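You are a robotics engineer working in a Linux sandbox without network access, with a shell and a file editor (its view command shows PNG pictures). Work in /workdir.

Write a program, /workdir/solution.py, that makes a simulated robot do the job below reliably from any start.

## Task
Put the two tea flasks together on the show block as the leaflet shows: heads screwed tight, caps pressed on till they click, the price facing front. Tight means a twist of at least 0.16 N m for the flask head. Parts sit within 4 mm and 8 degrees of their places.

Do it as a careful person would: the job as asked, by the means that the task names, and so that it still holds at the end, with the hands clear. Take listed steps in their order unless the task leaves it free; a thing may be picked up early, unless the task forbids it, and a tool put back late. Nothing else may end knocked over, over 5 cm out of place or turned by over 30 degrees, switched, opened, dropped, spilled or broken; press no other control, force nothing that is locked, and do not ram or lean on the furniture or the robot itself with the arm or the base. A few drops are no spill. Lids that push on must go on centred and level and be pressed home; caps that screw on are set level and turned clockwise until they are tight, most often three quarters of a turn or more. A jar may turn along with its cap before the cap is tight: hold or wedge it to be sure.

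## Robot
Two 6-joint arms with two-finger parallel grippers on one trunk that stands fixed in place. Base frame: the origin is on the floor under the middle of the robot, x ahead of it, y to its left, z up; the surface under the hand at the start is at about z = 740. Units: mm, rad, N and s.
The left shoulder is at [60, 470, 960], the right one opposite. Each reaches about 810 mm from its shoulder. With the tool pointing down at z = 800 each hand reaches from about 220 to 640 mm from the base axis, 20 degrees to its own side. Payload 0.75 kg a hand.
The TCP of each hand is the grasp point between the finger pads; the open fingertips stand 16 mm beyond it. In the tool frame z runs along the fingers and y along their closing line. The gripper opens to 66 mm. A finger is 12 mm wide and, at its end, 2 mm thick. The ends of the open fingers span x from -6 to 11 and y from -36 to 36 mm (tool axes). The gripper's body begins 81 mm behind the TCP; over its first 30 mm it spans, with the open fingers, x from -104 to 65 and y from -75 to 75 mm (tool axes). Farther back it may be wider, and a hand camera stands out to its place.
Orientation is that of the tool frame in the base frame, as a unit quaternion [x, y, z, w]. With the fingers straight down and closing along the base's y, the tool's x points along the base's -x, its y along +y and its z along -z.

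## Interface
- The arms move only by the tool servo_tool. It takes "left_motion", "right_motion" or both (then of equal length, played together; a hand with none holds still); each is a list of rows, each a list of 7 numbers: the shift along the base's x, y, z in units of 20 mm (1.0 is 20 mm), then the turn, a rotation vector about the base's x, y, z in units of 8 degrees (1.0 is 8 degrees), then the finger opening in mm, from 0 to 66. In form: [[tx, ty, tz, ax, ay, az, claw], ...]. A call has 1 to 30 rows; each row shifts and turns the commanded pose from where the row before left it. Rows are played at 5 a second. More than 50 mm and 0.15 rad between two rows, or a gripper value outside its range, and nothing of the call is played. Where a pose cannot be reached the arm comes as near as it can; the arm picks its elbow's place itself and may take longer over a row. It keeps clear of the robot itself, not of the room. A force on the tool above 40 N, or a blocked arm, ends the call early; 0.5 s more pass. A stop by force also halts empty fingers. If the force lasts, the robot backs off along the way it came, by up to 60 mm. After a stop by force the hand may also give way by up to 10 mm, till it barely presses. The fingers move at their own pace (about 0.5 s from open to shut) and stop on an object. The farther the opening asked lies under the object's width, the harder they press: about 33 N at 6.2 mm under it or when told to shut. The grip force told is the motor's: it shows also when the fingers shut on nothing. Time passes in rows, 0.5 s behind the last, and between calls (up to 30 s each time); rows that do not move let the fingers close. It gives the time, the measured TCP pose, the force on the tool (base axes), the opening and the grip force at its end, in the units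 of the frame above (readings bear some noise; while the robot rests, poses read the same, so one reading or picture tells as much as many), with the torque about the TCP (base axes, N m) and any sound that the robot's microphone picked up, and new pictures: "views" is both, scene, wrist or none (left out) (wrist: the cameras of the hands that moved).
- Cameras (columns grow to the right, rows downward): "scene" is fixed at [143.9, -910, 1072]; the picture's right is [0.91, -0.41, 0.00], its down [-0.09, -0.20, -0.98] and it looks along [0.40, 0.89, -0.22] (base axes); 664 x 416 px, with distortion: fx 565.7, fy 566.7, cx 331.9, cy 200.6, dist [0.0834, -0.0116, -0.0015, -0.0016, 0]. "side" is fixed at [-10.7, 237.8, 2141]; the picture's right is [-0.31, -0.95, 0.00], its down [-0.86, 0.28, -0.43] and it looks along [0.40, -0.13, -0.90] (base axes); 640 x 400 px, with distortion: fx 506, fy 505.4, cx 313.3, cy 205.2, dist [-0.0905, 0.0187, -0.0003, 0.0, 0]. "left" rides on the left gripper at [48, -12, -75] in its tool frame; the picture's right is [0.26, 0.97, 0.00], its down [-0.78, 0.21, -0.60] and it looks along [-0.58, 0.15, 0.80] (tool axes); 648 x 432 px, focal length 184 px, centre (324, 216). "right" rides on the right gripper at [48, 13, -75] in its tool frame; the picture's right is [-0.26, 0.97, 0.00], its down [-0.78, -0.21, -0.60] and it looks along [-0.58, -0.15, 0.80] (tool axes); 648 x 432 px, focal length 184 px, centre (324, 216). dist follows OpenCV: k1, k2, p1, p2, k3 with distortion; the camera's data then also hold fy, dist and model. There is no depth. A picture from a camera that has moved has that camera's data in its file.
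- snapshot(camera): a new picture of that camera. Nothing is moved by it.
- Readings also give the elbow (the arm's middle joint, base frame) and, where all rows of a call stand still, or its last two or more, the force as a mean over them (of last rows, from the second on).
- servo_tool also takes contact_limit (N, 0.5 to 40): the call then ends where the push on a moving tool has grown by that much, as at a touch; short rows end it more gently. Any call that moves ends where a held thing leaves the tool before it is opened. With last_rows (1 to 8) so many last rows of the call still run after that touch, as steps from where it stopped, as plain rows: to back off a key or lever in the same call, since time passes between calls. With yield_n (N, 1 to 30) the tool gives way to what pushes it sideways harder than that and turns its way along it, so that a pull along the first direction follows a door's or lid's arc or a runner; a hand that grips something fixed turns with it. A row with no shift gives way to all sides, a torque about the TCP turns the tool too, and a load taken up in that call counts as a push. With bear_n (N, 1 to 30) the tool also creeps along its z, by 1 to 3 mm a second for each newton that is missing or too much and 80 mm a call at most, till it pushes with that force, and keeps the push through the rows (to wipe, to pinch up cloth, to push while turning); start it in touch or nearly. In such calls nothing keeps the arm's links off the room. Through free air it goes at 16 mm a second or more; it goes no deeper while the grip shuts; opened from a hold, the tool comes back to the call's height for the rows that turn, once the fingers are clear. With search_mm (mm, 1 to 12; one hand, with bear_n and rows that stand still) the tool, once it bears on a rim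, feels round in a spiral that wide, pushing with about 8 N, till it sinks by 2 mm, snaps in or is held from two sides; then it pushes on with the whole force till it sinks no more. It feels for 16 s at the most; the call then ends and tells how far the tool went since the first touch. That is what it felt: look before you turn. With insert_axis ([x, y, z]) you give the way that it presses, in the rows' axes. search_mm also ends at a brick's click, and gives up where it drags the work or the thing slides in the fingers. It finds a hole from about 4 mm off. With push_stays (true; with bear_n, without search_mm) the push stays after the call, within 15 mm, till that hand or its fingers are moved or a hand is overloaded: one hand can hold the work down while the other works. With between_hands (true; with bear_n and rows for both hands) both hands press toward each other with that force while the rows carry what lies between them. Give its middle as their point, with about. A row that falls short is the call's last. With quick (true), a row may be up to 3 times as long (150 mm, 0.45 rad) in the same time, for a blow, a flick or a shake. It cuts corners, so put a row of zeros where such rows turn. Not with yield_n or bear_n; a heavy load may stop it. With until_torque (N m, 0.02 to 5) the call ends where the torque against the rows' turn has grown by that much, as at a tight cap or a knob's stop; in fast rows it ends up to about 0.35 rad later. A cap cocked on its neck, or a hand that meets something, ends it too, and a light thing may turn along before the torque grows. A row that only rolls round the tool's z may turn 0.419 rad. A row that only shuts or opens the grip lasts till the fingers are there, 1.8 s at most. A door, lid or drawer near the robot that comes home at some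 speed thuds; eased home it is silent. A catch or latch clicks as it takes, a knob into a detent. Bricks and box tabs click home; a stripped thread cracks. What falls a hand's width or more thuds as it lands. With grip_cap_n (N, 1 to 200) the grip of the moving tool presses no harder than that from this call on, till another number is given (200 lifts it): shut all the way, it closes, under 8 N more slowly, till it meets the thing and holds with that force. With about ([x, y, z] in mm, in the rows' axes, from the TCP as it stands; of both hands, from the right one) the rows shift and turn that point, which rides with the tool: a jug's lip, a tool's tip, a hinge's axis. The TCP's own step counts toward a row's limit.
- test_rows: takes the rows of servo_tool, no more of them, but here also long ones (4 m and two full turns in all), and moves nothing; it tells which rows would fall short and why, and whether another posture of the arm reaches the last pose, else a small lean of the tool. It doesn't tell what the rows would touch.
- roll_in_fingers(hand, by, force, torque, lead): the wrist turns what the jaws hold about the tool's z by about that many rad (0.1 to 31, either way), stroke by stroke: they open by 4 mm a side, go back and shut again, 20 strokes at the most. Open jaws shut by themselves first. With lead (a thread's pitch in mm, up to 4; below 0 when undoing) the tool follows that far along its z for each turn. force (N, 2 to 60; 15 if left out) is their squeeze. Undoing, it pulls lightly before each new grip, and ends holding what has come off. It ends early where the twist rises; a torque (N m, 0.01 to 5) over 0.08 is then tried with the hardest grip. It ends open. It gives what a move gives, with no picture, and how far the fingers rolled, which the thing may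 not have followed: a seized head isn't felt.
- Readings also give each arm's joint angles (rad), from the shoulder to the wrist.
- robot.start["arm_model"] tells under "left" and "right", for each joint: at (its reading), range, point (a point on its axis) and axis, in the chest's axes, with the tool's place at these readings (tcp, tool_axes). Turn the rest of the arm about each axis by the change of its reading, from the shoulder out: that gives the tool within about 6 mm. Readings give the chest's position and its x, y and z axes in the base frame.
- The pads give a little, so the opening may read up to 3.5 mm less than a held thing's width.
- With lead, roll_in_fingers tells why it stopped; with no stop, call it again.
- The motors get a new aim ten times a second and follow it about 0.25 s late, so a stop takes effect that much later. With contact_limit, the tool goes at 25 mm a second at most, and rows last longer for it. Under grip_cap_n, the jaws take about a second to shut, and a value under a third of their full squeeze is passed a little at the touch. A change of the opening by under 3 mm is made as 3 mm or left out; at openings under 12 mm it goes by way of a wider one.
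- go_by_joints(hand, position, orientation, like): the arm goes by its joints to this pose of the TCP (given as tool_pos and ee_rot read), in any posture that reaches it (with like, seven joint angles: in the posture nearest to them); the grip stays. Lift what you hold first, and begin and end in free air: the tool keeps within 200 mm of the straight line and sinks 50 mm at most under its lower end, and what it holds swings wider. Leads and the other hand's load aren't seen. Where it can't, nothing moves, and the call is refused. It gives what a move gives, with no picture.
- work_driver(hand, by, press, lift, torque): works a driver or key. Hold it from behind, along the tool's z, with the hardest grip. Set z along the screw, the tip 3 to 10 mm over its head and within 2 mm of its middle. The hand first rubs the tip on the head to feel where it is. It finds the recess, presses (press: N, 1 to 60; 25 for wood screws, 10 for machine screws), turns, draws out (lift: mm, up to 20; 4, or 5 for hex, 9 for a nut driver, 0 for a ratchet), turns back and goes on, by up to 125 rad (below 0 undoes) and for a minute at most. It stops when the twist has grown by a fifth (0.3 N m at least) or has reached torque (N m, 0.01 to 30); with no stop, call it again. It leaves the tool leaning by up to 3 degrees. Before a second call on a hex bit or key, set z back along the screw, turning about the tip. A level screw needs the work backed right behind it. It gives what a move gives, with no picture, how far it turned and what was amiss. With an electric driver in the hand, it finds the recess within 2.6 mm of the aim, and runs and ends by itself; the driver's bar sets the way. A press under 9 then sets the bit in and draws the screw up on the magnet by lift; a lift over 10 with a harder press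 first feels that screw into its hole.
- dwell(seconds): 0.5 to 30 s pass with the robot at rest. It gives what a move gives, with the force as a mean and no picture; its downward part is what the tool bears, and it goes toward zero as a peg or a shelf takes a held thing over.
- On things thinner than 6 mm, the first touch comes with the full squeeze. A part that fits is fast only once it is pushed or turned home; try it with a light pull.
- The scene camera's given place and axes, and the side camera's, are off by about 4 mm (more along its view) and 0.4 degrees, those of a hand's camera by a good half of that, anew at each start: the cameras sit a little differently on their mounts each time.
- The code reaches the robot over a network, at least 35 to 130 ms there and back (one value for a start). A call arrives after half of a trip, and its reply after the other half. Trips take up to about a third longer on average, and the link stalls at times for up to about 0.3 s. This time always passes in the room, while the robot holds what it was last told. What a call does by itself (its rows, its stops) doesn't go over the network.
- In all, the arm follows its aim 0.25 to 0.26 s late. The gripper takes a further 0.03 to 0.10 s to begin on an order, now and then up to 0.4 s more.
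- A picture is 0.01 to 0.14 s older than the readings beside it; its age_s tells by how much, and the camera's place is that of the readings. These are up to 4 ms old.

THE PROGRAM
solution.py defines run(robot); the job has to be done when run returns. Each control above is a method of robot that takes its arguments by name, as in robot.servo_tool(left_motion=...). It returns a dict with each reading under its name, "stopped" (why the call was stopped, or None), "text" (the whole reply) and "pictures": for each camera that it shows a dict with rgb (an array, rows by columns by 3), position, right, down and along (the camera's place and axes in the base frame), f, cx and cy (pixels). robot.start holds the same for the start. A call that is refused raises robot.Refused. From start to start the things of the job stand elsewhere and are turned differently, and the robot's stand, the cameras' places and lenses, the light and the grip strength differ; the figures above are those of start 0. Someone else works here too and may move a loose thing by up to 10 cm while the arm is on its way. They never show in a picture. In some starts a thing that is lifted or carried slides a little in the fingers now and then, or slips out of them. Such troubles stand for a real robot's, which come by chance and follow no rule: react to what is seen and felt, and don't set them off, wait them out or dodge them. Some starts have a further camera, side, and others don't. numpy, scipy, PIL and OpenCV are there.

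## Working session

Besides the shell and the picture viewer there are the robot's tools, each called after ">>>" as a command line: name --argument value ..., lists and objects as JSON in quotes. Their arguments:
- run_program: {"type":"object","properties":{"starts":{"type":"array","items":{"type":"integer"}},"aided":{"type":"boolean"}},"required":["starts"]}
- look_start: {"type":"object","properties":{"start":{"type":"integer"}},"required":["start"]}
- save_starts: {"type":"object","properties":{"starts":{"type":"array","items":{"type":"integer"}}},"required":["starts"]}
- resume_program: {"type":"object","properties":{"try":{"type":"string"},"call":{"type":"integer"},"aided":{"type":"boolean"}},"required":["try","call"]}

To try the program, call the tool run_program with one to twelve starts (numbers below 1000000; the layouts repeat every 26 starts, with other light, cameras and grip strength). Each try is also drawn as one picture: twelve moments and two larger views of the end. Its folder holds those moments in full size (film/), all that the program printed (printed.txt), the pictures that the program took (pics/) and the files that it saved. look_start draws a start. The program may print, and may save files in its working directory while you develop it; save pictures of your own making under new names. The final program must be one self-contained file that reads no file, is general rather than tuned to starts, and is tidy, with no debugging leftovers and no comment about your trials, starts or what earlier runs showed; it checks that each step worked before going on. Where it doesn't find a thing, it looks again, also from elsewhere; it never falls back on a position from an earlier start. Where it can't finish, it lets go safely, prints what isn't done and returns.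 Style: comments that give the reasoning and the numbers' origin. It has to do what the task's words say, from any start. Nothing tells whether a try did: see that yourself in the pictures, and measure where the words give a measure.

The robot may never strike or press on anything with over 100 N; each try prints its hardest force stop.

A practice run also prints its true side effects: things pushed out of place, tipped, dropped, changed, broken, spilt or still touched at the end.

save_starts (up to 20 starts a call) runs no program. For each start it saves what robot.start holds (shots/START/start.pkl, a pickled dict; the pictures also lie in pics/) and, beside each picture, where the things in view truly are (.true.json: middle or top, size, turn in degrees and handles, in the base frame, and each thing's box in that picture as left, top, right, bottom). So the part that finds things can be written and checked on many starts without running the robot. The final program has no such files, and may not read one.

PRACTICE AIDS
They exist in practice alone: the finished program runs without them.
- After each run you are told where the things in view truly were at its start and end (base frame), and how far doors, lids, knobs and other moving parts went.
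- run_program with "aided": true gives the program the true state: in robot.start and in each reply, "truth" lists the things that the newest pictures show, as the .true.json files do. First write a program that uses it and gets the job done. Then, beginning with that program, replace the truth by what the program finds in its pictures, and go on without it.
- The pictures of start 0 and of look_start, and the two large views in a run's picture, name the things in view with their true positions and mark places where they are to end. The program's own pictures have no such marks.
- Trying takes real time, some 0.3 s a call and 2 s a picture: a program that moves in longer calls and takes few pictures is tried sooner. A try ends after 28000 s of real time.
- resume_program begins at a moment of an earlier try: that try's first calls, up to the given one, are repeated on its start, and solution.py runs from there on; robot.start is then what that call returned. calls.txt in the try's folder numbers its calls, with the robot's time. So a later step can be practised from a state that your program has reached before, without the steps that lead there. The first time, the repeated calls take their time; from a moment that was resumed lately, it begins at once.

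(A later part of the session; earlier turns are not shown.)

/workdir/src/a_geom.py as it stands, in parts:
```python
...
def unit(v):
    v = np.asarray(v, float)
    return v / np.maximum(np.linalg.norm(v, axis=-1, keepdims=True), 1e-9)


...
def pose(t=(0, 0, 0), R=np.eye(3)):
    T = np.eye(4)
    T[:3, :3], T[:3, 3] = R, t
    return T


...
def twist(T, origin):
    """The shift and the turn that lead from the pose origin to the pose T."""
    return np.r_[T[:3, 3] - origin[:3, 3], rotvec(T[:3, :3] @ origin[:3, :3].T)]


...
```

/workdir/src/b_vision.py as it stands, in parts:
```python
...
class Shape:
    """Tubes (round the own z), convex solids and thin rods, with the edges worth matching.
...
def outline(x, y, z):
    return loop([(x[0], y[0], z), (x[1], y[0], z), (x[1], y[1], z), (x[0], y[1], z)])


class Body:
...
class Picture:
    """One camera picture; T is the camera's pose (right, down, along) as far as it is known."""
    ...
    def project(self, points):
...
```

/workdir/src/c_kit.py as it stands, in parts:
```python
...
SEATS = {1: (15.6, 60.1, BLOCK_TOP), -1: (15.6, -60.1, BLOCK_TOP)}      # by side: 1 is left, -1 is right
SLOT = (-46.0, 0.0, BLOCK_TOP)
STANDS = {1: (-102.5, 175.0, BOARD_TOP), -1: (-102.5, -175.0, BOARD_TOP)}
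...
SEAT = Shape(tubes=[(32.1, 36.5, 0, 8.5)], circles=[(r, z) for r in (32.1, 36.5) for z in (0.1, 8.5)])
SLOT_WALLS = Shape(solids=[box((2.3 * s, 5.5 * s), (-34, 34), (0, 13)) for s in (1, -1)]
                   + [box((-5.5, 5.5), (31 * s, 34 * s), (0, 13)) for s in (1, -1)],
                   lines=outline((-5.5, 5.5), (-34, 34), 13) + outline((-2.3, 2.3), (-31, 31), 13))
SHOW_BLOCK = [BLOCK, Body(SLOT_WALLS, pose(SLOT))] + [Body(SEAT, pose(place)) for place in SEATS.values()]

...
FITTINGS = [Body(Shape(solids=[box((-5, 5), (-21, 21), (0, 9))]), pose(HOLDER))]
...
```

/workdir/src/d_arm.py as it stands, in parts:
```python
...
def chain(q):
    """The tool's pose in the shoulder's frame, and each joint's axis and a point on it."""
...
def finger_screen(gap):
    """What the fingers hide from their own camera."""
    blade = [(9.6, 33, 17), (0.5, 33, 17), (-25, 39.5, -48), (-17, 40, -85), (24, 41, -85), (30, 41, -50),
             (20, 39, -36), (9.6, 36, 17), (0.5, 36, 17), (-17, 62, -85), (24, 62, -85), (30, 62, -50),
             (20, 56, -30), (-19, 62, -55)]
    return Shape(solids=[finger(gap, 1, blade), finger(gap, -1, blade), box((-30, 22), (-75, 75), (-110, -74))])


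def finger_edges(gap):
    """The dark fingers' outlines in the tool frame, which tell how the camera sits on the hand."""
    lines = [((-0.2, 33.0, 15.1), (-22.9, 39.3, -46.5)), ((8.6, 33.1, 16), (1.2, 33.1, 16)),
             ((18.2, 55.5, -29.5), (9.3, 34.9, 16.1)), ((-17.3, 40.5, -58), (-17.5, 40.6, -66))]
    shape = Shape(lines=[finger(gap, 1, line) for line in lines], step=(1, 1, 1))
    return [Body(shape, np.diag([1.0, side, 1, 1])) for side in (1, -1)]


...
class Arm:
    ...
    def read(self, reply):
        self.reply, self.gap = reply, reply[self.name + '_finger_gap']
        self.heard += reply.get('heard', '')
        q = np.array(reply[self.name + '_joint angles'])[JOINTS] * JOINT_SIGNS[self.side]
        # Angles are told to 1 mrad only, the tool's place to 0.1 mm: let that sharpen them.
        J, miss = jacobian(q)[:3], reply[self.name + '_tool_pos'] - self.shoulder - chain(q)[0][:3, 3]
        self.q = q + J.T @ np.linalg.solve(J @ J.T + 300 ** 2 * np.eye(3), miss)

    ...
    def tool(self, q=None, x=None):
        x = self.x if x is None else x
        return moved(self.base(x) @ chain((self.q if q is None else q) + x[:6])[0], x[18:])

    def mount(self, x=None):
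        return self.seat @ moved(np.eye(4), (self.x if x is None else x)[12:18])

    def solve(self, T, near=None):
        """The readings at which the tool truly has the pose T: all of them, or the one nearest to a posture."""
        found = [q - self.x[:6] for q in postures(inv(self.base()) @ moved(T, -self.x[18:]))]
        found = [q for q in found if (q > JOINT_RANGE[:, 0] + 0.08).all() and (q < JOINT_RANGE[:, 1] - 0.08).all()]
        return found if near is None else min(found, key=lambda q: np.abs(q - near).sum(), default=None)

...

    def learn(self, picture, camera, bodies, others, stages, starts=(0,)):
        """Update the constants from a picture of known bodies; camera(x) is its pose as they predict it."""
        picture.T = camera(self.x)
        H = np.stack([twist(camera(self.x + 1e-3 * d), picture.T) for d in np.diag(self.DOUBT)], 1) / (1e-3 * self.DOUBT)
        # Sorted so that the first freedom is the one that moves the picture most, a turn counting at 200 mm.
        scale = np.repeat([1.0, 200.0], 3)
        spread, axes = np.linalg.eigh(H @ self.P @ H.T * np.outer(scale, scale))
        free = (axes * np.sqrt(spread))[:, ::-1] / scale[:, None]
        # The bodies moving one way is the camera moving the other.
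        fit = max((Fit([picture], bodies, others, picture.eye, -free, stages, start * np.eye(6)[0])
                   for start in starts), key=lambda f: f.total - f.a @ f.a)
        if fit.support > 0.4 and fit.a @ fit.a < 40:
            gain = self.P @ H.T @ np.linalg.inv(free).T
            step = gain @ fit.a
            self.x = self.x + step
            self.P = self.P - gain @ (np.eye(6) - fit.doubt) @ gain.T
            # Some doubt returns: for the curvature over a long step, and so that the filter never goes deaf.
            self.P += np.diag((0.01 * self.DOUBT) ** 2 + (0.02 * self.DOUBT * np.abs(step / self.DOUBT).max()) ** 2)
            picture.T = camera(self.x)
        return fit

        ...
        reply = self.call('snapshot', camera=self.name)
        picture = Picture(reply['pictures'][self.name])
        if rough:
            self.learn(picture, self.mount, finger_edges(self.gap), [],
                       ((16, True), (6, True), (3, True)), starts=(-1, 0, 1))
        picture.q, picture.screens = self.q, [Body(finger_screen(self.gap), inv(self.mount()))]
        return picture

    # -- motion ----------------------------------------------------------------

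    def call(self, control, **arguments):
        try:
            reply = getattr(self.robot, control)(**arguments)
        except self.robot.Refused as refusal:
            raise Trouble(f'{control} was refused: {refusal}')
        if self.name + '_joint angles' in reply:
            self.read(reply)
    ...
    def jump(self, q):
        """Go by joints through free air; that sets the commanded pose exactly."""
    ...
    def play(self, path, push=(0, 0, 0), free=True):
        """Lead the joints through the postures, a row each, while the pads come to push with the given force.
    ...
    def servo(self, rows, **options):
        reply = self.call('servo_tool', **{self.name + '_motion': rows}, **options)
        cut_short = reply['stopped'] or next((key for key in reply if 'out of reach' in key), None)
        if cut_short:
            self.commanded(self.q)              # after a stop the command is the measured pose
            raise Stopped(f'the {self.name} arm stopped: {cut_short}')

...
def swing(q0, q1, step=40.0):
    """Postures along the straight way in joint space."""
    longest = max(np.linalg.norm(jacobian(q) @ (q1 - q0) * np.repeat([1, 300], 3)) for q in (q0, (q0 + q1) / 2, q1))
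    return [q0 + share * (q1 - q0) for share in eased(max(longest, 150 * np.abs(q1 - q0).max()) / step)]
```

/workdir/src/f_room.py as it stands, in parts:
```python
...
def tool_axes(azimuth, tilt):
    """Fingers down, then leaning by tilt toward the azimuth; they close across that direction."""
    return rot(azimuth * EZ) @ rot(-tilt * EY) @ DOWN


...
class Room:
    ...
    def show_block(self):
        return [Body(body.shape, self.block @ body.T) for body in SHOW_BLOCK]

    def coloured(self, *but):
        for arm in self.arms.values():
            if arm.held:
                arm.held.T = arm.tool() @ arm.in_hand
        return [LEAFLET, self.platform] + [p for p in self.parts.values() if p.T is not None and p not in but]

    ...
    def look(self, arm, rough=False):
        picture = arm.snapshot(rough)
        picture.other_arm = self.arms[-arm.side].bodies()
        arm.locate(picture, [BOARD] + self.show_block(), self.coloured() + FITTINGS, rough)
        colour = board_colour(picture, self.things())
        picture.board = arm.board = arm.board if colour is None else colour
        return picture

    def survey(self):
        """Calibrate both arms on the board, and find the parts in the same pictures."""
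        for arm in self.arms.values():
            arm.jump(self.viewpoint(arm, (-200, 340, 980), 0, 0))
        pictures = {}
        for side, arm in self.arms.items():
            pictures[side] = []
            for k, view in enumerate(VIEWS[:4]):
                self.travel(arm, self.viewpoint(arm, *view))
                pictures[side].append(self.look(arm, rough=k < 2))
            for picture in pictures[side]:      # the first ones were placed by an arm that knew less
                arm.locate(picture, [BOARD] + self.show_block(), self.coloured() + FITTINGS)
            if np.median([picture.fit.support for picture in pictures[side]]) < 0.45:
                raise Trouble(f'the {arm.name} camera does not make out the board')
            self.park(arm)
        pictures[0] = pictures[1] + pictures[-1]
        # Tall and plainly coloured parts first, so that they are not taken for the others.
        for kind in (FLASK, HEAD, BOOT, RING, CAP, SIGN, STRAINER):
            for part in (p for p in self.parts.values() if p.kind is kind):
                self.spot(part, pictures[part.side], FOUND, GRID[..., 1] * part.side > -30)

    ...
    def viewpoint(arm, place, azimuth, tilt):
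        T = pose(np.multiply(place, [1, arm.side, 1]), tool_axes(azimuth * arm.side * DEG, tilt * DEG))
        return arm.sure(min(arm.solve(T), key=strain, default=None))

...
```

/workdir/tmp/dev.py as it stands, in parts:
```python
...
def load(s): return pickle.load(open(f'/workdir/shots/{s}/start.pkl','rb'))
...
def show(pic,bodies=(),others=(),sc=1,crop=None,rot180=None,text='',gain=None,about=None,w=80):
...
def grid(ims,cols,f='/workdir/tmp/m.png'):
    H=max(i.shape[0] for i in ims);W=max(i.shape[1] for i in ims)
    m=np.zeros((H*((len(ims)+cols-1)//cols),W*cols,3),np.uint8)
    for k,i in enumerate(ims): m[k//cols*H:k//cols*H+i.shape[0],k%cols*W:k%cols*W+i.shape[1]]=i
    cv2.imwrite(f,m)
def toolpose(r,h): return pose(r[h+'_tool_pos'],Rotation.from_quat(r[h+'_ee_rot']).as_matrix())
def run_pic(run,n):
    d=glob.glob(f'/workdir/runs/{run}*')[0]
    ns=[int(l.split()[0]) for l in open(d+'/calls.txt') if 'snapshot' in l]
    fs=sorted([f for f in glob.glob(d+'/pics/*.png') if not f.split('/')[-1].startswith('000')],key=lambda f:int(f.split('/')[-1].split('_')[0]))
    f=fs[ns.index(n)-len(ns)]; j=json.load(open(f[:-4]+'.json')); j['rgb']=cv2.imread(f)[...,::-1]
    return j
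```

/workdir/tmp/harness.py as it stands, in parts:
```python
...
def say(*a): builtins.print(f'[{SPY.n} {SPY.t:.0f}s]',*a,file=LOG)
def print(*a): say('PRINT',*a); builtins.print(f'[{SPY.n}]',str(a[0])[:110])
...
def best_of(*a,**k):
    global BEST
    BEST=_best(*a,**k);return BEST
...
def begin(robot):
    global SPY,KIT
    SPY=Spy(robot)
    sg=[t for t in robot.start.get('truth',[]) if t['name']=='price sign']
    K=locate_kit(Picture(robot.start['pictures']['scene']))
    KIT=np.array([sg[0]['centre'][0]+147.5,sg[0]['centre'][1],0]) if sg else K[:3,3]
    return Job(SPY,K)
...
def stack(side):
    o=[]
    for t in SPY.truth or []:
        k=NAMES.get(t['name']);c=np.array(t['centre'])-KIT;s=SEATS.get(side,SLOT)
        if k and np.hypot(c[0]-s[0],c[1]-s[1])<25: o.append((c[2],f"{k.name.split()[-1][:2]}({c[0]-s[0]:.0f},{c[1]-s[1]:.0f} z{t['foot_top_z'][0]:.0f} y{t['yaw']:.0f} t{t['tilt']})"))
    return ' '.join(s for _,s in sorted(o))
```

```bash
cd /workdir && cat > tmp/t26.py <<'EOF'
exec(open('/workdir/tmp/dev.py').read())
d='/workdir/runs/022_start26'
import os
print(os.listdir(d))
log=pickle.load(open(d+'/log.pkl','rb'))
# creep: camera data of a snapshot against the last reading; and zero-motion calls
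last=None;out=[];rel=[]
for n,name,k,r in log:
    if name=='snapshot':
        h=k['camera']; j=run_pic('022_start26',n)
        C=pose(j['position'],Rotation.from_matrix(np.array([j['right'],j['down'],j['along']]).T).as_matrix())
        M=inv(toolpose(last,h))@C
        rel.append((n,h,M))
        if len(rel)==1: print({a:b for a,b in j.items() if a!='rgb'},r.keys())
    else:
        if name=='servo_tool' and last:
            h='left' if 'left_motion' in k else 'right'
            if not np.any(np.array(k[h+'_motion'])[:,:6]):
                out.append((n,h,len(k[h+'_motion']),((np.array(r[h+'_joint angles'])-last[h+'_joint angles'])*1e3)[JOINTS],np.array(r[h+'_tool_pos'])-last[h+'_tool_pos']))
        last=r
for o in out[:24]: print(*o)
for h in('left','right'):
    Ms=[(n,M) for n,hh,M in rel if hh==h]
    for n,M in Ms[:22]: print(n,h,M[:3,3],twist(M,Ms[0][1])[3:]*1e3)
EOF
python3 tmp/t26.py
```

```text
['film', 'dev.txt', 'calls.txt', 'solution.py', 'ck', 'printed.txt', 'pics', 'log.pkl', 'fits', 'film.png']
{'position': [314.9, 342.7, 1022.3], 'right': [0.0, 0.9998, -0.0235], 'down': [0.7466, 0.0157, 0.6651], 'along': [0.6653, -0.0176, -0.7464], 'f': 184.5, 'cx': 324.0, 'cy': 216.0, 'age_s': 0.051} dict_keys(['stopped', 'taken', 'truth'])
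28 left 3 [-2.  0.  0.  0.  6.  2.] [-0.4  0.4 -0.7]
45 left 1 [  0.   4.   0. -12.  -4.   9.] [ 0.3  0.5 -1.4]
62 right 3 [ -2.   0.   0. -33.  -2.  27.] [-0.5  1.4  0.1]
84 right 1 [ 4.  7.  0.  6. -7. -7.] [-1.5  2.3 -2.8]
102 left 3 [ 0.  0.  0. -2.  0.  1.] [ 0.1  0.1 -0.1]
131 left 1 [ 0.  2.  0. -7. -1.  3.] [ 0.4  0.7 -0.4]
142 right 3 [ 2.  2. -2. -7. -2.  7.] [ 0.5  0.2 -0.5]
153 right 1 [0. 0. 1. 7. 0. 0.] [-0.7  0.8 -0.4]
169 left 3 [0. 0. 0. 0. 4. 0.] [-0.7  0.1 -0.1]
210 left 1 [0. 4. 2. 0. 0. 0.] [-0.1  0.2 -2. ]
221 right 3 [ 0.  2.  5.  3. -7.  0.] [-0.7  0.1 -1.9]
255 right 1 [ 0.  1.  5. -4. -5.  0.] [-0.2 -0.8 -1.9]
267 left 3 [ 0.  0. -2. -9.  0. 12.] [ 0.2 -0.7 -0.2]
4 left [ 47.57 -12.37 -75.5 ] [0. 0. 0.]
6 left [ 47.17 -12.45 -75.59] [ 1.37  3.51 -2.54]
8 left [ 47.7  -12.44 -75.59] [-1.01  2.45  0.07]
10 left [ 47.64 -12.33 -75.68] [ 2.91  2.44 -0.69]
22 left [ 47.37 -12.06 -75.62] [2.96 2.35 0.09]
25 left [ 47.3  -12.49 -75.5 ] [-0.26  2.51 -1.38]
30 left [ 47.06 -12.31 -75.56] [ 0.35  3.13 -1.55]
32 left [ 47.34 -12.36 -75.58] [-0.54  2.28 -0.91]
34 left [ 47.22 -12.33 -75.67] [-0.17  4.76 -1.24]
40 left [ 47.13 -12.12 -75.77] [-0.32  3.33 -0.56]
42 left [ 47.31 -12.61 -75.53] [ 0.06  2.42 -1.62]
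44 left [ 47.29 -12.29 -75.67] [ 0.31  4.67 -1.53]
47 left [ 47.22 -12.12 -75.71] [ 0.46  1.95 -1.94]
89 left [ 47.46 -12.33 -75.51] [ 0.9   4.06 -1.23]
93 left [ 47.02 -12.21 -75.35] [ 0.98  4.07 -0.67]
104 left [ 47.2  -12.46 -75.33] [ 1.38  2.9  -2.06]
106 left [ 47.21 -12.2  -75.53] [ 1.86  4.54 -2.07]
108 left [ 47.07 -12.28 -75.56] [ 0.46  3.75 -0.55]
112 left [ 47.19 -12.04 -75.39] [ 0.09  2.89 -2.34]
120 left [ 47.33 -12.09 -75.74] [ 0.28  2.75 -0.75]
126 left [ 47.15 -12.4  -75.58] [ 0.48  4.41 -1.54]
128 left [ 47.29 -12.37 -75.57] [ 1.37  3.47 -0.75]
13 right [ 47.86  12.04 -75.15] [0. 0. 0.]
15 right [ 47.44  12.26 -74.81] [ 0.99 -0.01 -0.67]
17 right [ 48.02  12.29 -75.19] [ 0.46  1.46 -2.54]
19 right [ 47.39  12.04 -75.34] [ 1.14  0.74 -1.56]
50 right [ 47.89  12.18 -75.64] [ 0.09  1.52 -1.62]
54 right [ 47.77  12.   -75.59] [ 1.72  2.91 -2.31]
64 right [ 47.96  12.52 -75.7 ] [3.71 3.05 0.22]
66 right [ 47.94  12.13 -75.33] [ 0.61 -0.89 -2.95]
68 right [ 49.19  12.68 -75.  ] [ 0.18 -0.23 -1.51]
76 right [ 48.2   12.11 -75.37] [-0.52  1.33 -1.15]
79 right [ 48.44  12.35 -75.26] [-0.21  0.17 -2.21]
81 right [ 48.03  12.33 -75.36] [ 0.83  1.29 -1.44]
83 right [ 47.73  12.24 -75.59] [ 0.6   1.55 -2.66]
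86 right [ 48.22  12.21 -75.35] [-0.48  1.6  -2.8 ]
136 right [ 48.43  12.13 -75.25] [ 2.42  1.44 -1.3 ]
140 right [ 47.9   12.24 -75.12] [ 1.17  2.02 -2.77]
144 right [ 47.87  12.29 -75.54] [-0.28  1.92 -2.06]
146 right [ 48.08  12.24 -75.29] [ 1.75  1.72 -2.31]
148 right [ 47.97  12.44 -75.45] [ 1.27  1.63 -1.4 ]
150 right [ 48.45  12.19 -74.79] [ 0.44  3.74 -1.52]
152 right [ 47.78  12.37 -75.42] [ 0.18  1.71 -1.55]
155 right [ 48.18  12.14 -75.12] [-0.17  0.79 -3.41]
```

```bash
cd /workdir && cat > tmp/t27.py <<'EOF'
# offline replay of a look: run, checkpoint, snapshot call
exec(open('/workdir/tmp/dev.py').read())
def job_at(run,ck,n=None):
    d=glob.glob(f'/workdir/runs/{run}*')[0]
    st=pickle.load(open(f'{d}/ck/{ck}.pkl','rb'));log=pickle.load(open(d+'/log.pkl','rb'))
    class R:
        Refused=KeyError
        start=load(0)
        def snapshot(s,camera): return {'pictures':{camera:run_pic(run,s.n)}}
    r=R();job=Job(r,np.eye(4));by={p.name:p for p in job.parts.values()}
    for nm,dd in st['parts'].items(): vars(by[nm]).update(dd)
    job.platform.T=st['platform'];job.block=st['block']
    for k,dd in st['arms'].items(): vars(job.arms[k]).update(dd);job.arms[k].held=by.get(dd['held'])
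    def goto(n):
        r.n=n;last=[x for m,name,k,x in log if m<n and name!='snapshot'][-1]
        for a in job.arms.values(): a.read(last)
        job.truth=[x for m,name,k,x in log if m<=n and x.get('truth')][-1]['truth'] if any(x.get('truth') for m,name,k,x in log) else None
    job.goto=goto;job.KIT=st['KIT']
    if n: goto(n)
    return job
if __name__=='__main__' and sys.argv[0].endswith('t27.py'):
    job=job_at('022_start26',64,66);arm=job.arms[-1]
    print(np.sqrt(np.diag(arm.P))/Arm.DOUBT, arm.x/Arm.DOUBT)
    x,P=arm.x.copy(),arm.P.copy();ims=[]
    for stages in (((6,True),(3,False)),((14,True),(6,True),(3,False)),((20,True),(8,True),(3,False)),((12,False),(6,False),(3,False))):
        arm.x,arm.P=x.copy(),P.copy()
        p=arm.snapshot();arm.x[18:],arm.P[18:],arm.P[:,18:]=0,0,0;arm.P[18:,18:]=np.diag(arm.DOUBT[18:]**2)
        t0=arm.tool()
        f=arm.learn(p,lambda x:arm.tool(p.q,x)@arm.mount(x),[BOARD]+job.show_block(),job.coloured()+FITTINGS,stages)
        print(stages,f.support,f.count,f.a,twist(arm.tool(),t0)*[1,1,1,57,57,57],np.sqrt(np.diag(f.covariance)))
        ims.append(show(p,[BOARD]+job.show_block(),job.coloured()+FITTINGS))
    grid(ims,2)
EOF
python3 tmp/t27.py
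```

```text
[0.56 0.43 0.29 0.03 0.19 0.07 0.12 0.11 0.39 0.41 0.43 0.83 0.12 0.1  0.07 0.25 0.31 0.2  0.89 0.97 0.77 0.7  0.7  0.85] [-0.72  0.    0.3   1.29  0.92  1.2   0.25 -0.48 -0.5   0.49 -1.36 -0.47  0.03 -1.19  0.27 -0.23 -0.2   0.9   0.04 -0.07 -0.6  -0.55  0.18 -0.01]
((6, True), (3, False)) 0.3142115909347817 430 [ 0.12 -0.22 -0.62  0.19 -0.09 -1.02] [0. 0. 0. 0. 0. 0.] [0.23 0.19 0.27 0.   0.   0.  ]
((14, True), (6, True), (3, False)) 0.386145391054091 425 [ 0.32  1.97 -1.1  -0.73  0.34 -1.45] [0. 0. 0. 0. 0. 0.] [0.23 0.21 0.27 0.   0.   0.  ]
((20, True), (8, True), (3, False)) 0.5436881231634755 423 [ 0.56  4.28 -0.7  -0.11 -0.69 -1.33] [-3.    1.61 -2.46  0.04  0.36 -0.25] [0.23 0.19 0.23 0.   0.   0.  ]
((12, False), (6, False), (3, False)) 0.40630437160712823 426 [ 0.57  2.05 -1.58 -0.66  0.43 -1.78] [-0.92  1.73 -1.9   0.01  0.23 -0.02] [0.23 0.21 0.25 0.   0.   0.  ]
```

View /workdir/tmp/m.png

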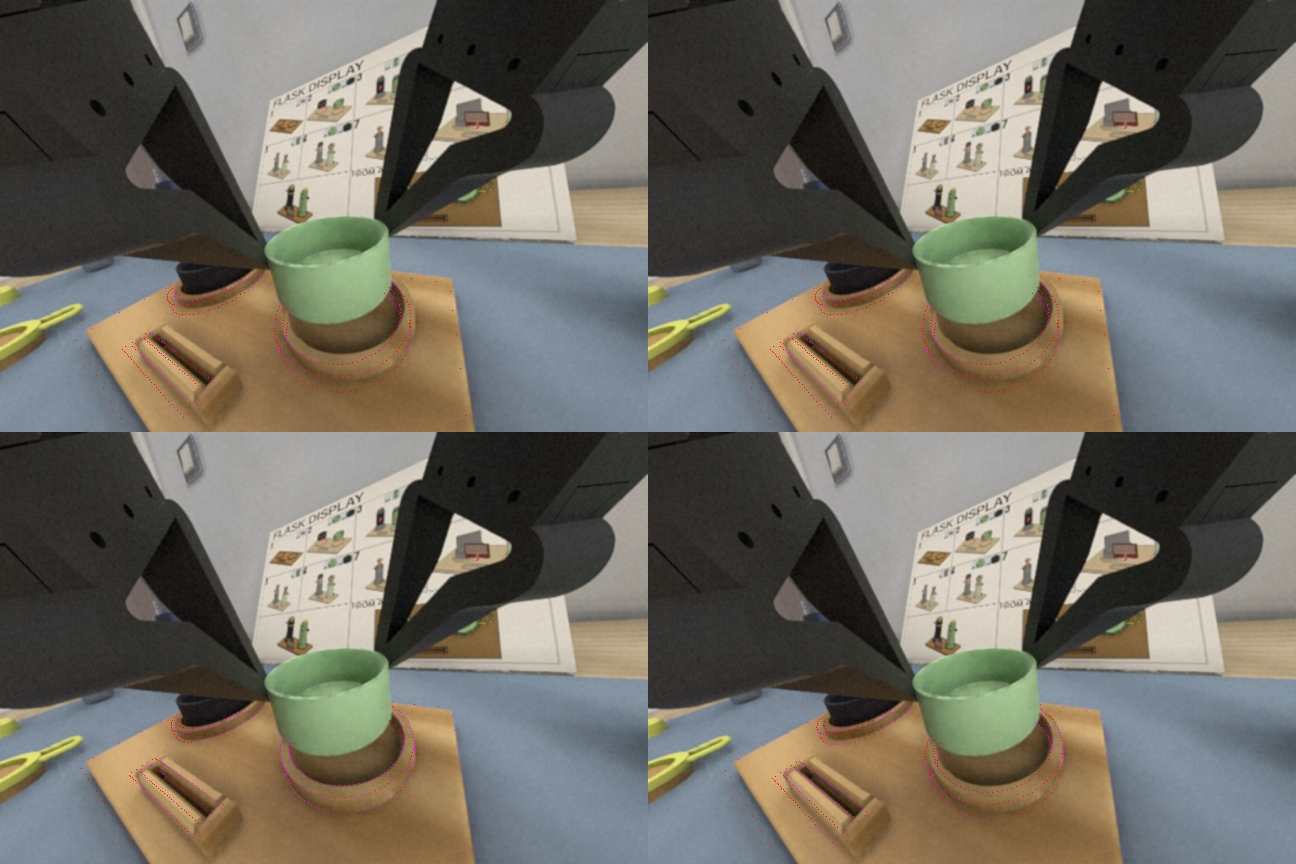

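```bash
cd /workdir && python3 - <<'EOF'
import re
s=open('src/d_arm.py').read()
old=s[s.index("    def learn(self, picture"):s.index("    # -- motion ---")]
new='''    def learn(self, picture, camera, bodies, others, tries):
        """Update the constants from a picture of known bodies; camera(x) is its pose as they predict it.

        tries are (stages, start in sigmas along the most doubtful way); the first good fit ends them.
        """
        picture.T = camera(self.x)
        H = np.stack([twist(camera(self.x + 1e-3 * d), picture.T) for d in np.diag(self.DOUBT)], 1) / (1e-3 * self.DOUBT)
        # Sorted so that the first freedom is the one that moves the picture most, a turn counting at 200 mm.
        scale = np.repeat([1.0, 200.0], 3)
        spread, axes = np.linalg.eigh(H @ self.P @ H.T * np.outer(scale, scale))
        free = (axes * np.sqrt(spread))[:, ::-1] / scale[:, None]
        # The bodies moving one way is the camera moving the other.
        fits = (Fit([picture], bodies, others, picture.eye, -free, stages, start * np.eye(6)[0]) for stages, start in tries)
        _, fit = best_of(((f.total - f.a @ f.a / 4) / (f.count + 10), f) for f in fits)
        if fit and fit.support > 0.42 and fit.a @ fit.a < 60:
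            gain = self.P @ H.T @ np.linalg.inv(free).T
            step = gain @ fit.a
            self.x = self.x + step
            self.P = self.P - gain @ (np.eye(6) - fit.doubt) @ gain.T
            # Some doubt returns: for the curvature over a long step, and so that the filter never goes deaf.
            self.P += np.diag((0.02 * self.DOUBT) ** 2 + (0.02 * self.DOUBT * np.abs(step / self.DOUBT).max()) ** 2)
            picture.T = camera(self.x)
        return fit.support if fit else 0

    def locate(self, picture, landmarks, others, rough=False):
        """Place a picture from the hand's camera in the kit's frame by the landmarks in it."""
        self.x[18:], self.P[18:], self.P[:, 18:] = 0, 0, 0
        self.P[18:, 18:] = np.diag(self.DOUBT[18:] ** 2)
        sight = (picture, lambda x: self.tool(picture.q, x) @ self.mount(x), landmarks, others)
        if rough:
            self.learn(*sight, [(((50, True), (25, True), (10, True)), start) for start in (0, -1, 1, -2, 2)])
        picture.support = self.learn(*sight, [(((6, True), (3, False)), 0), (((20, True), (8, True), (3, False)), 0)])

    def snapshot(self, rough=False):
        reply = self.call('snapshot', camera=self.name)
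        picture = Picture(reply['pictures'][self.name])
        if rough:
            self.learn(picture, self.mount, finger_edges(self.gap), [],
                       [(((16, True), (6, True), (3, True)), start) for start in (0, -1, 1)])
        picture.q, picture.screens = self.q, [Body(finger_screen(self.gap), inv(self.mount()))]
        return picture

'''
s=s.replace(old,new);open('src/d_arm.py','w').write(s)
s=open('src/f_room.py').read()
s=s.replace("picture.fit.support for","picture.support for");open('src/f_room.py','w').write(s)
EOF
cat > tmp/t28.py <<'EOF'
exec(open('/workdir/tmp/t27.py').read())
ims=[]
for run,ck,n,side in (('022_start26',30,32,1),('022_start26',30,44,1),('022_start26',30,47,1),('022_start26',64,66,-1),('022_start26',64,83,-1),('022_start26',64,86,-1)):
    job=job_at(run,ck,n);arm=job.arms[side];p=job.look(arm);print(n,p.support)
    ims.append(show(p,job.show_block(),job.coloured()+FITTINGS,sc=3,about=np.array(SLOT)+[0,0,8],w=75))
grid(ims,3)
EOF
python3 tmp/t28.py
```

```text
32 0.6171715572880191
44 0.6210200345159174
47 0.6499806853400492
66 0.5449660351729644
83 0.5486120235929923
86 0.6602780524555174
```

View /workdir/tmp/m.png

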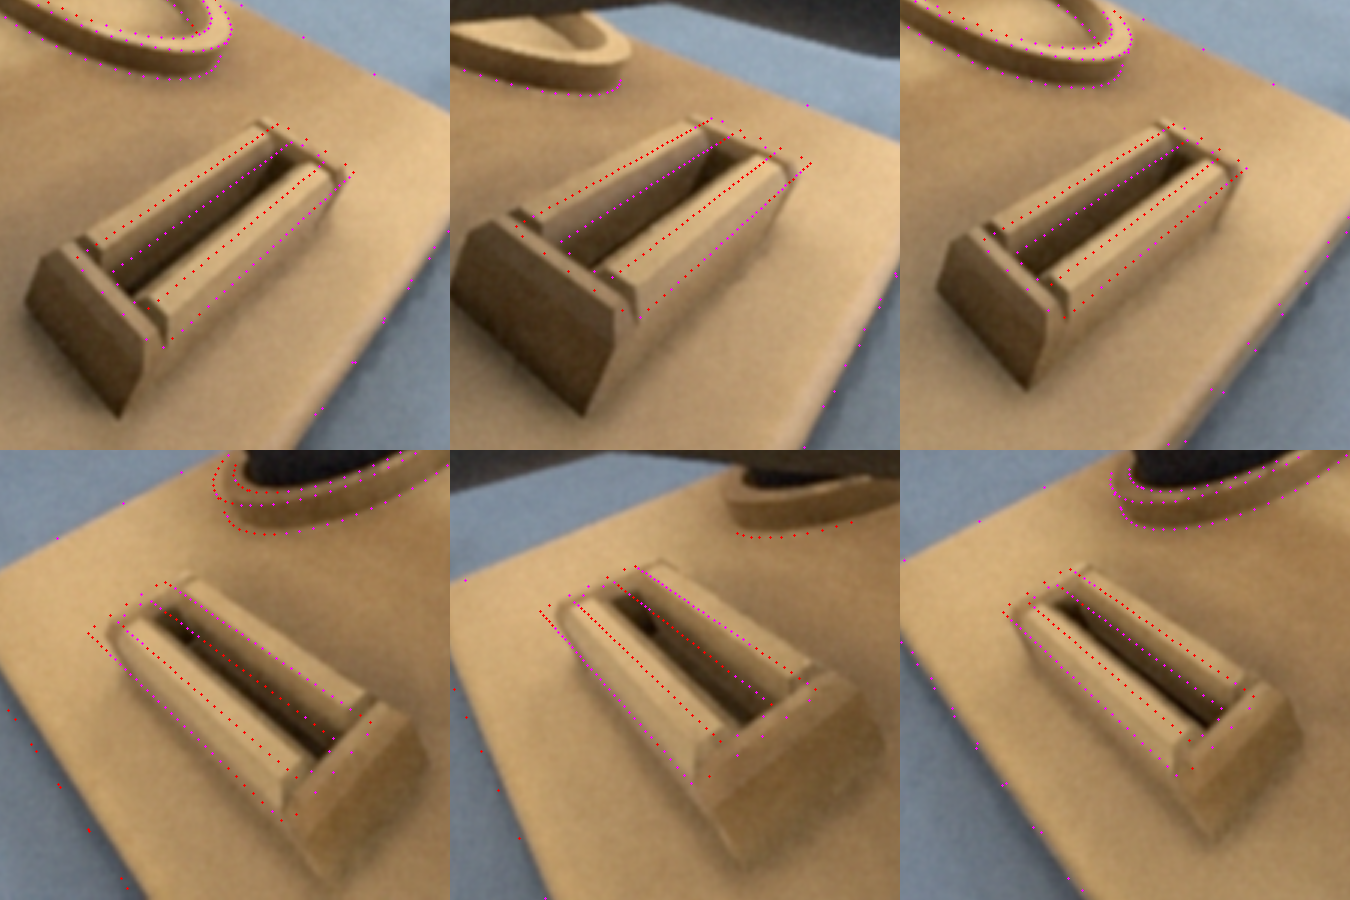

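```bash
cd /workdir && cat > tmp/t28.py <<'EOF'
exec(open('/workdir/tmp/t27.py').read())
P={}
for k,(run,ck,n,side) in enumerate((('022_start26',30,32,1),('022_start26',30,44,1),('022_start26',30,47,1),('022_start26',64,66,-1),('022_start26',64,83,-1),('022_start26',64,86,-1))):
    job=job_at(run,ck,n);arm=job.arms[side];p=job.look(arm);job.look(arm);p=job.look(arm);print(p.support)
    job=job_at(run,ck,n);p0=job.look(job.arms[side]);u,v=p0.project(np.array(SLOT)+[0,0,8]).clip(75,p.size-75).astype(int)
    P[n]=(p,u-75,v-75,k%3*450,k//3*450)
def ray(n,X,Y):
    p,u,v,x0,y0=P[n];uv=np.array([u+(449.5-(X-x0))/3-.5,v+(449.5-(Y-y0))/3-.5])
    return p.eye,unit(p.T[:3,:3]@np.r_[(uv-p.centre)/p.f,1])
def onz(n,X,Y,z):
    o,d=ray(n,X,Y);return o+d*(z-o[2])/d[2]
def tri(*obs):
    A=np.zeros((3,3));b=np.zeros(3)
    for o in obs:
        e,d=ray(*o);M=np.eye(3)-np.outer(d,d);A+=M;b+=M@e
    x=np.linalg.solve(A,b);return x,np.array([np.linalg.norm(np.cross(x-ray(*o)[0],ray(*o)[1])) for o in obs])
for o in((47,938,287),(47,1028,391),(32,27,301),(32,120,418),(44,584,415),(86,1212,840),(86,1302,738),(66,430,766),(66,331,878),(83,742,866)): print(o,onz(*o,BLOCK_TOP))
print('left far ridge end',tri((47,975,228),(32,72,239),(86,1088,566),(66,190,573)))
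print('left near',tri((47,1052,297),(32,150,320),(86,1020,612),(66,112,622)))
print('right far',tri((47,1162,120),(32,260,120),(86,1263,682),(66,380,702)))
print('right near',tri((47,1240,168),(32,343,170),(86,1192,758),(66,298,790)))
EOF
python3 tmp/t28.py
```

```text
0.6168410552995737
0.6427992037074615
0.656416510826246
0.6098954722416722
0.5610375104397666
0.6589849680609333
(47, 938, 287) [-37.15  33.36 758.3 ]
(47, 1028, 391) [-51.15  33.49 758.3 ]
(32, 27, 301) [-37.27  33.42 758.3 ]
(32, 120, 418) [-51.13  33.67 758.3 ]
(44, 584, 415) [-51.08  33.28 758.3 ]
(86, 1212, 840) [-51.18 -33.13 758.3 ]
(86, 1302, 738) [-36.97 -33.69 758.3 ]
(66, 430, 766) [-37.23 -34.74 758.3 ]
(66, 331, 878) [-50.65 -33.23 758.3 ]
(83, 742, 866) [-51.37 -32.32 758.3 ]
left far ridge end (array([-38.39,  30.92, 770.64]), array([0.33, 0.33, 0.22, 0.22]))
left near (array([-49.5 ,  30.79, 770.88]), array([0.33, 0.42, 0.71, 0.64]))
right far (array([-38.58, -31.86, 770.96]), array([0.47, 0.45, 0.18, 0.12]))
right near (array([-50.03, -32.38, 771.15]), array([0.83, 0.43, 0.71, 0.63]))
```

```bash
cd /workdir && python3 - <<'EOF'
s=open('src/c_kit.py').read()
old=s[s.index("SLOT_WALLS = "):s.index("SHOW_BLOCK = ")]
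new='''SLOT_WALLS = Shape(solids=[box((2.1 * s, 7 * s), (-33.5, 33.5), (0, 10.2)) for s in (1, -1)]
                   + [box((-7, 7), (29.5 * s, 33.5 * s), (0, 10.2)) for s in (1, -1)],
                   lines=outline((-7, 7), (-33.5, 33.5), 0.1) + outline((-2.1, 2.1), (-29.5, 29.5), 10.2))
'''
s=s.replace(old,new).replace("SLOT = (-46.0,","SLOT = (-44.2,");open('src/c_kit.py','w').write(s)
EOF
cat > tmp/t28.py <<'EOF'
exec(open('/workdir/tmp/t27.py').read())
ims=[]
for run,ck,n,side in (('022_start26',30,32,1),('022_start26',30,44,1),('022_start26',30,47,1),('022_start26',64,66,-1),('022_start26',64,83,-1),('022_start26',64,86,-1)):
    job=job_at(run,ck,n);arm=job.arms[side];p=job.look(arm);print(n,p.support)
    ims.append(show(p,job.show_block(),job.coloured()+FITTINGS,sc=3,about=np.array(SLOT)+[0,0,8],w=65))
grid(ims,3)
EOF
python3 tmp/t28.py
```

```text
32 0.6555410772429333
44 0.6848709273758723
47 0.7304680966321204
66 0.6578400155646362
83 0.6568892541700185
86 0.6872596314273225
```

View /workdir/tmp/m.png

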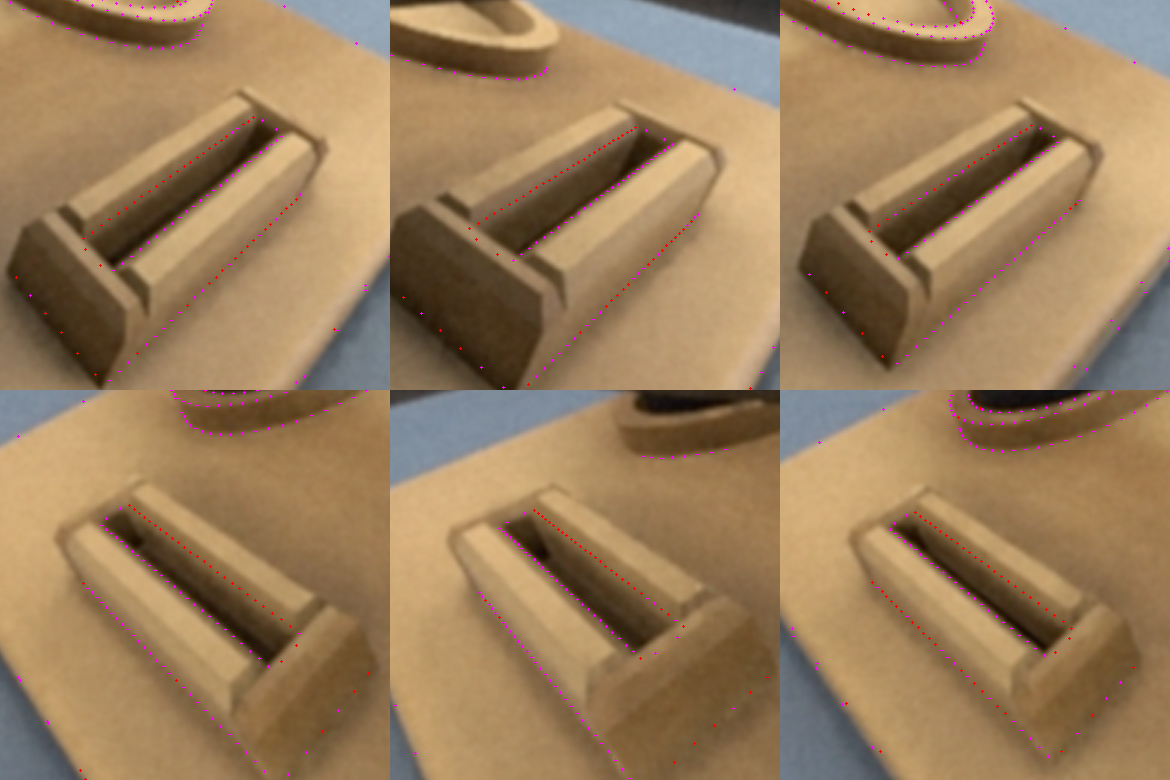

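```bash
cd /workdir && cat > solution.py <<'EOF'
exec(open('/workdir/tmp/harness.py').read())
@guarded
def run(robot):
    job=begin(robot);arm=job.arms[1]
    arm.jump(job.viewpoint(arm,(-200,340,980),0,0))
    T=pose((0,80,900),tool_axes(-35*DEG,45*DEG))
    arm.play(swing(arm.q,min(arm.solve(T),key=strain)))
    say('q',arm.q*1000)
    def raw(d,n=2):
        q0=arm.q;arm.order=arm.order+np.array(d)/1000;target=chain(arm.order)[0];step=twist(target,arm.command);arm.command=target
        arm.servo([np.r_[step[:3]/20/n,step[3:]/(8*DEG)/n,66].tolist()]*n)
        say(np.array(d),'moved',(arm.q-q0)*1e3,'lag',(arm.order-arm.q)*1e3)
    raw([0]*6);raw([0]*6)
    for j in (3,4,5,2):
        for s in (1,1,1,1,1,0,-1,-1,-1,-1,-1,-1,0,1,1):
            raw(np.eye(6)[j]*s*4)
EOF
```

```text
(no output)
```

>>> run_program --starts '[26]'

```text
start 26: the program ran to its end; ended at 68 s after 64 calls; force stops 0; side effects: none; picture: runs/024_start26/film.png
truly, at the start (base frame, mm): flask boot middle [404.0, 378.0, 761.0], turned -73.0 degrees; tea flask middle [648.0, 217.0, 813.0], turned 51.0 degrees; tea strainer middle [561.0, 357.0, 773.0], turned 26.0 degrees; carry ring middle [484.0, 175.0, 759.0], turned 0.0 degrees; flask boot middle [323.0, -113.0, 753.0], turned 39.0 degrees; tea flask middle [634.0, -217.0, 813.0], turned 39.0 degrees; tea strainer middle [709.0, -303.0, 773.0], turned -123.0 degrees; carry ring middle [484.0, -175.0, 759.0], turned 0.0 degrees; price sign middle [428.0, 0.0, 772.0], turned -90.0 degrees; flask head middle [649.0, 393.0, 766.0], turned -23.0 degrees; spout cap middle [473.0, 370.0, 757.0], turned -90.0 degrees; flask head middle [659.0, -396.0, 766.0], turned 137.0 degrees; spout cap middle [473.0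, -370.0, 757.0], turned -90.0 degrees; blue kit board middle [553.0, 0.0, 750.0], turned -90.0 degrees; show block middle [576.0, 0.0, 760.0], turned -90.0 degrees
truly, at the end (base frame, mm): flask boot middle [404.0, 378.0, 761.0], turned -73.0 degrees; tea flask middle [648.0, 217.0, 813.0], turned 51.0 degrees; tea strainer middle [561.0, 357.0, 773.0], turned 26.0 degrees; carry ring middle [484.0, 175.0, 759.0], turned 0.0 degrees; flask boot middle [323.0, -113.0, 753.0], turned 39.0 degrees; tea flask middle [634.0, -217.0, 813.0], turned 39.0 degrees; tea strainer middle [709.0, -303.0, 773.0], turned -123.0 degrees; carry ring middle [484.0, -175.0, 759.0], turned 0.0 degrees; price sign middle [428.0, 0.0, 772.0], turned -90.0 degrees; flask head middle [649.0, 393.0, 766.0], turned -23.0 degrees; spout cap middle [473.0, 370.0, 757.0], turned -90.0 degrees; flask head middle [659.0, -396.0, 766.0], turned 137.0 degrees; spout cap middle [473.0, -370.0, 757.0], turned -90.0 degrees; show block middle [576.0, 0.0, 760.0], turned -90.0 degrees; blue kit board middle [553.0, 0.0, 750.0], turned -90.0 degrees; flask leaflet middle [833.0, 0.0, 873.0], turned -90.0 degrees
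```

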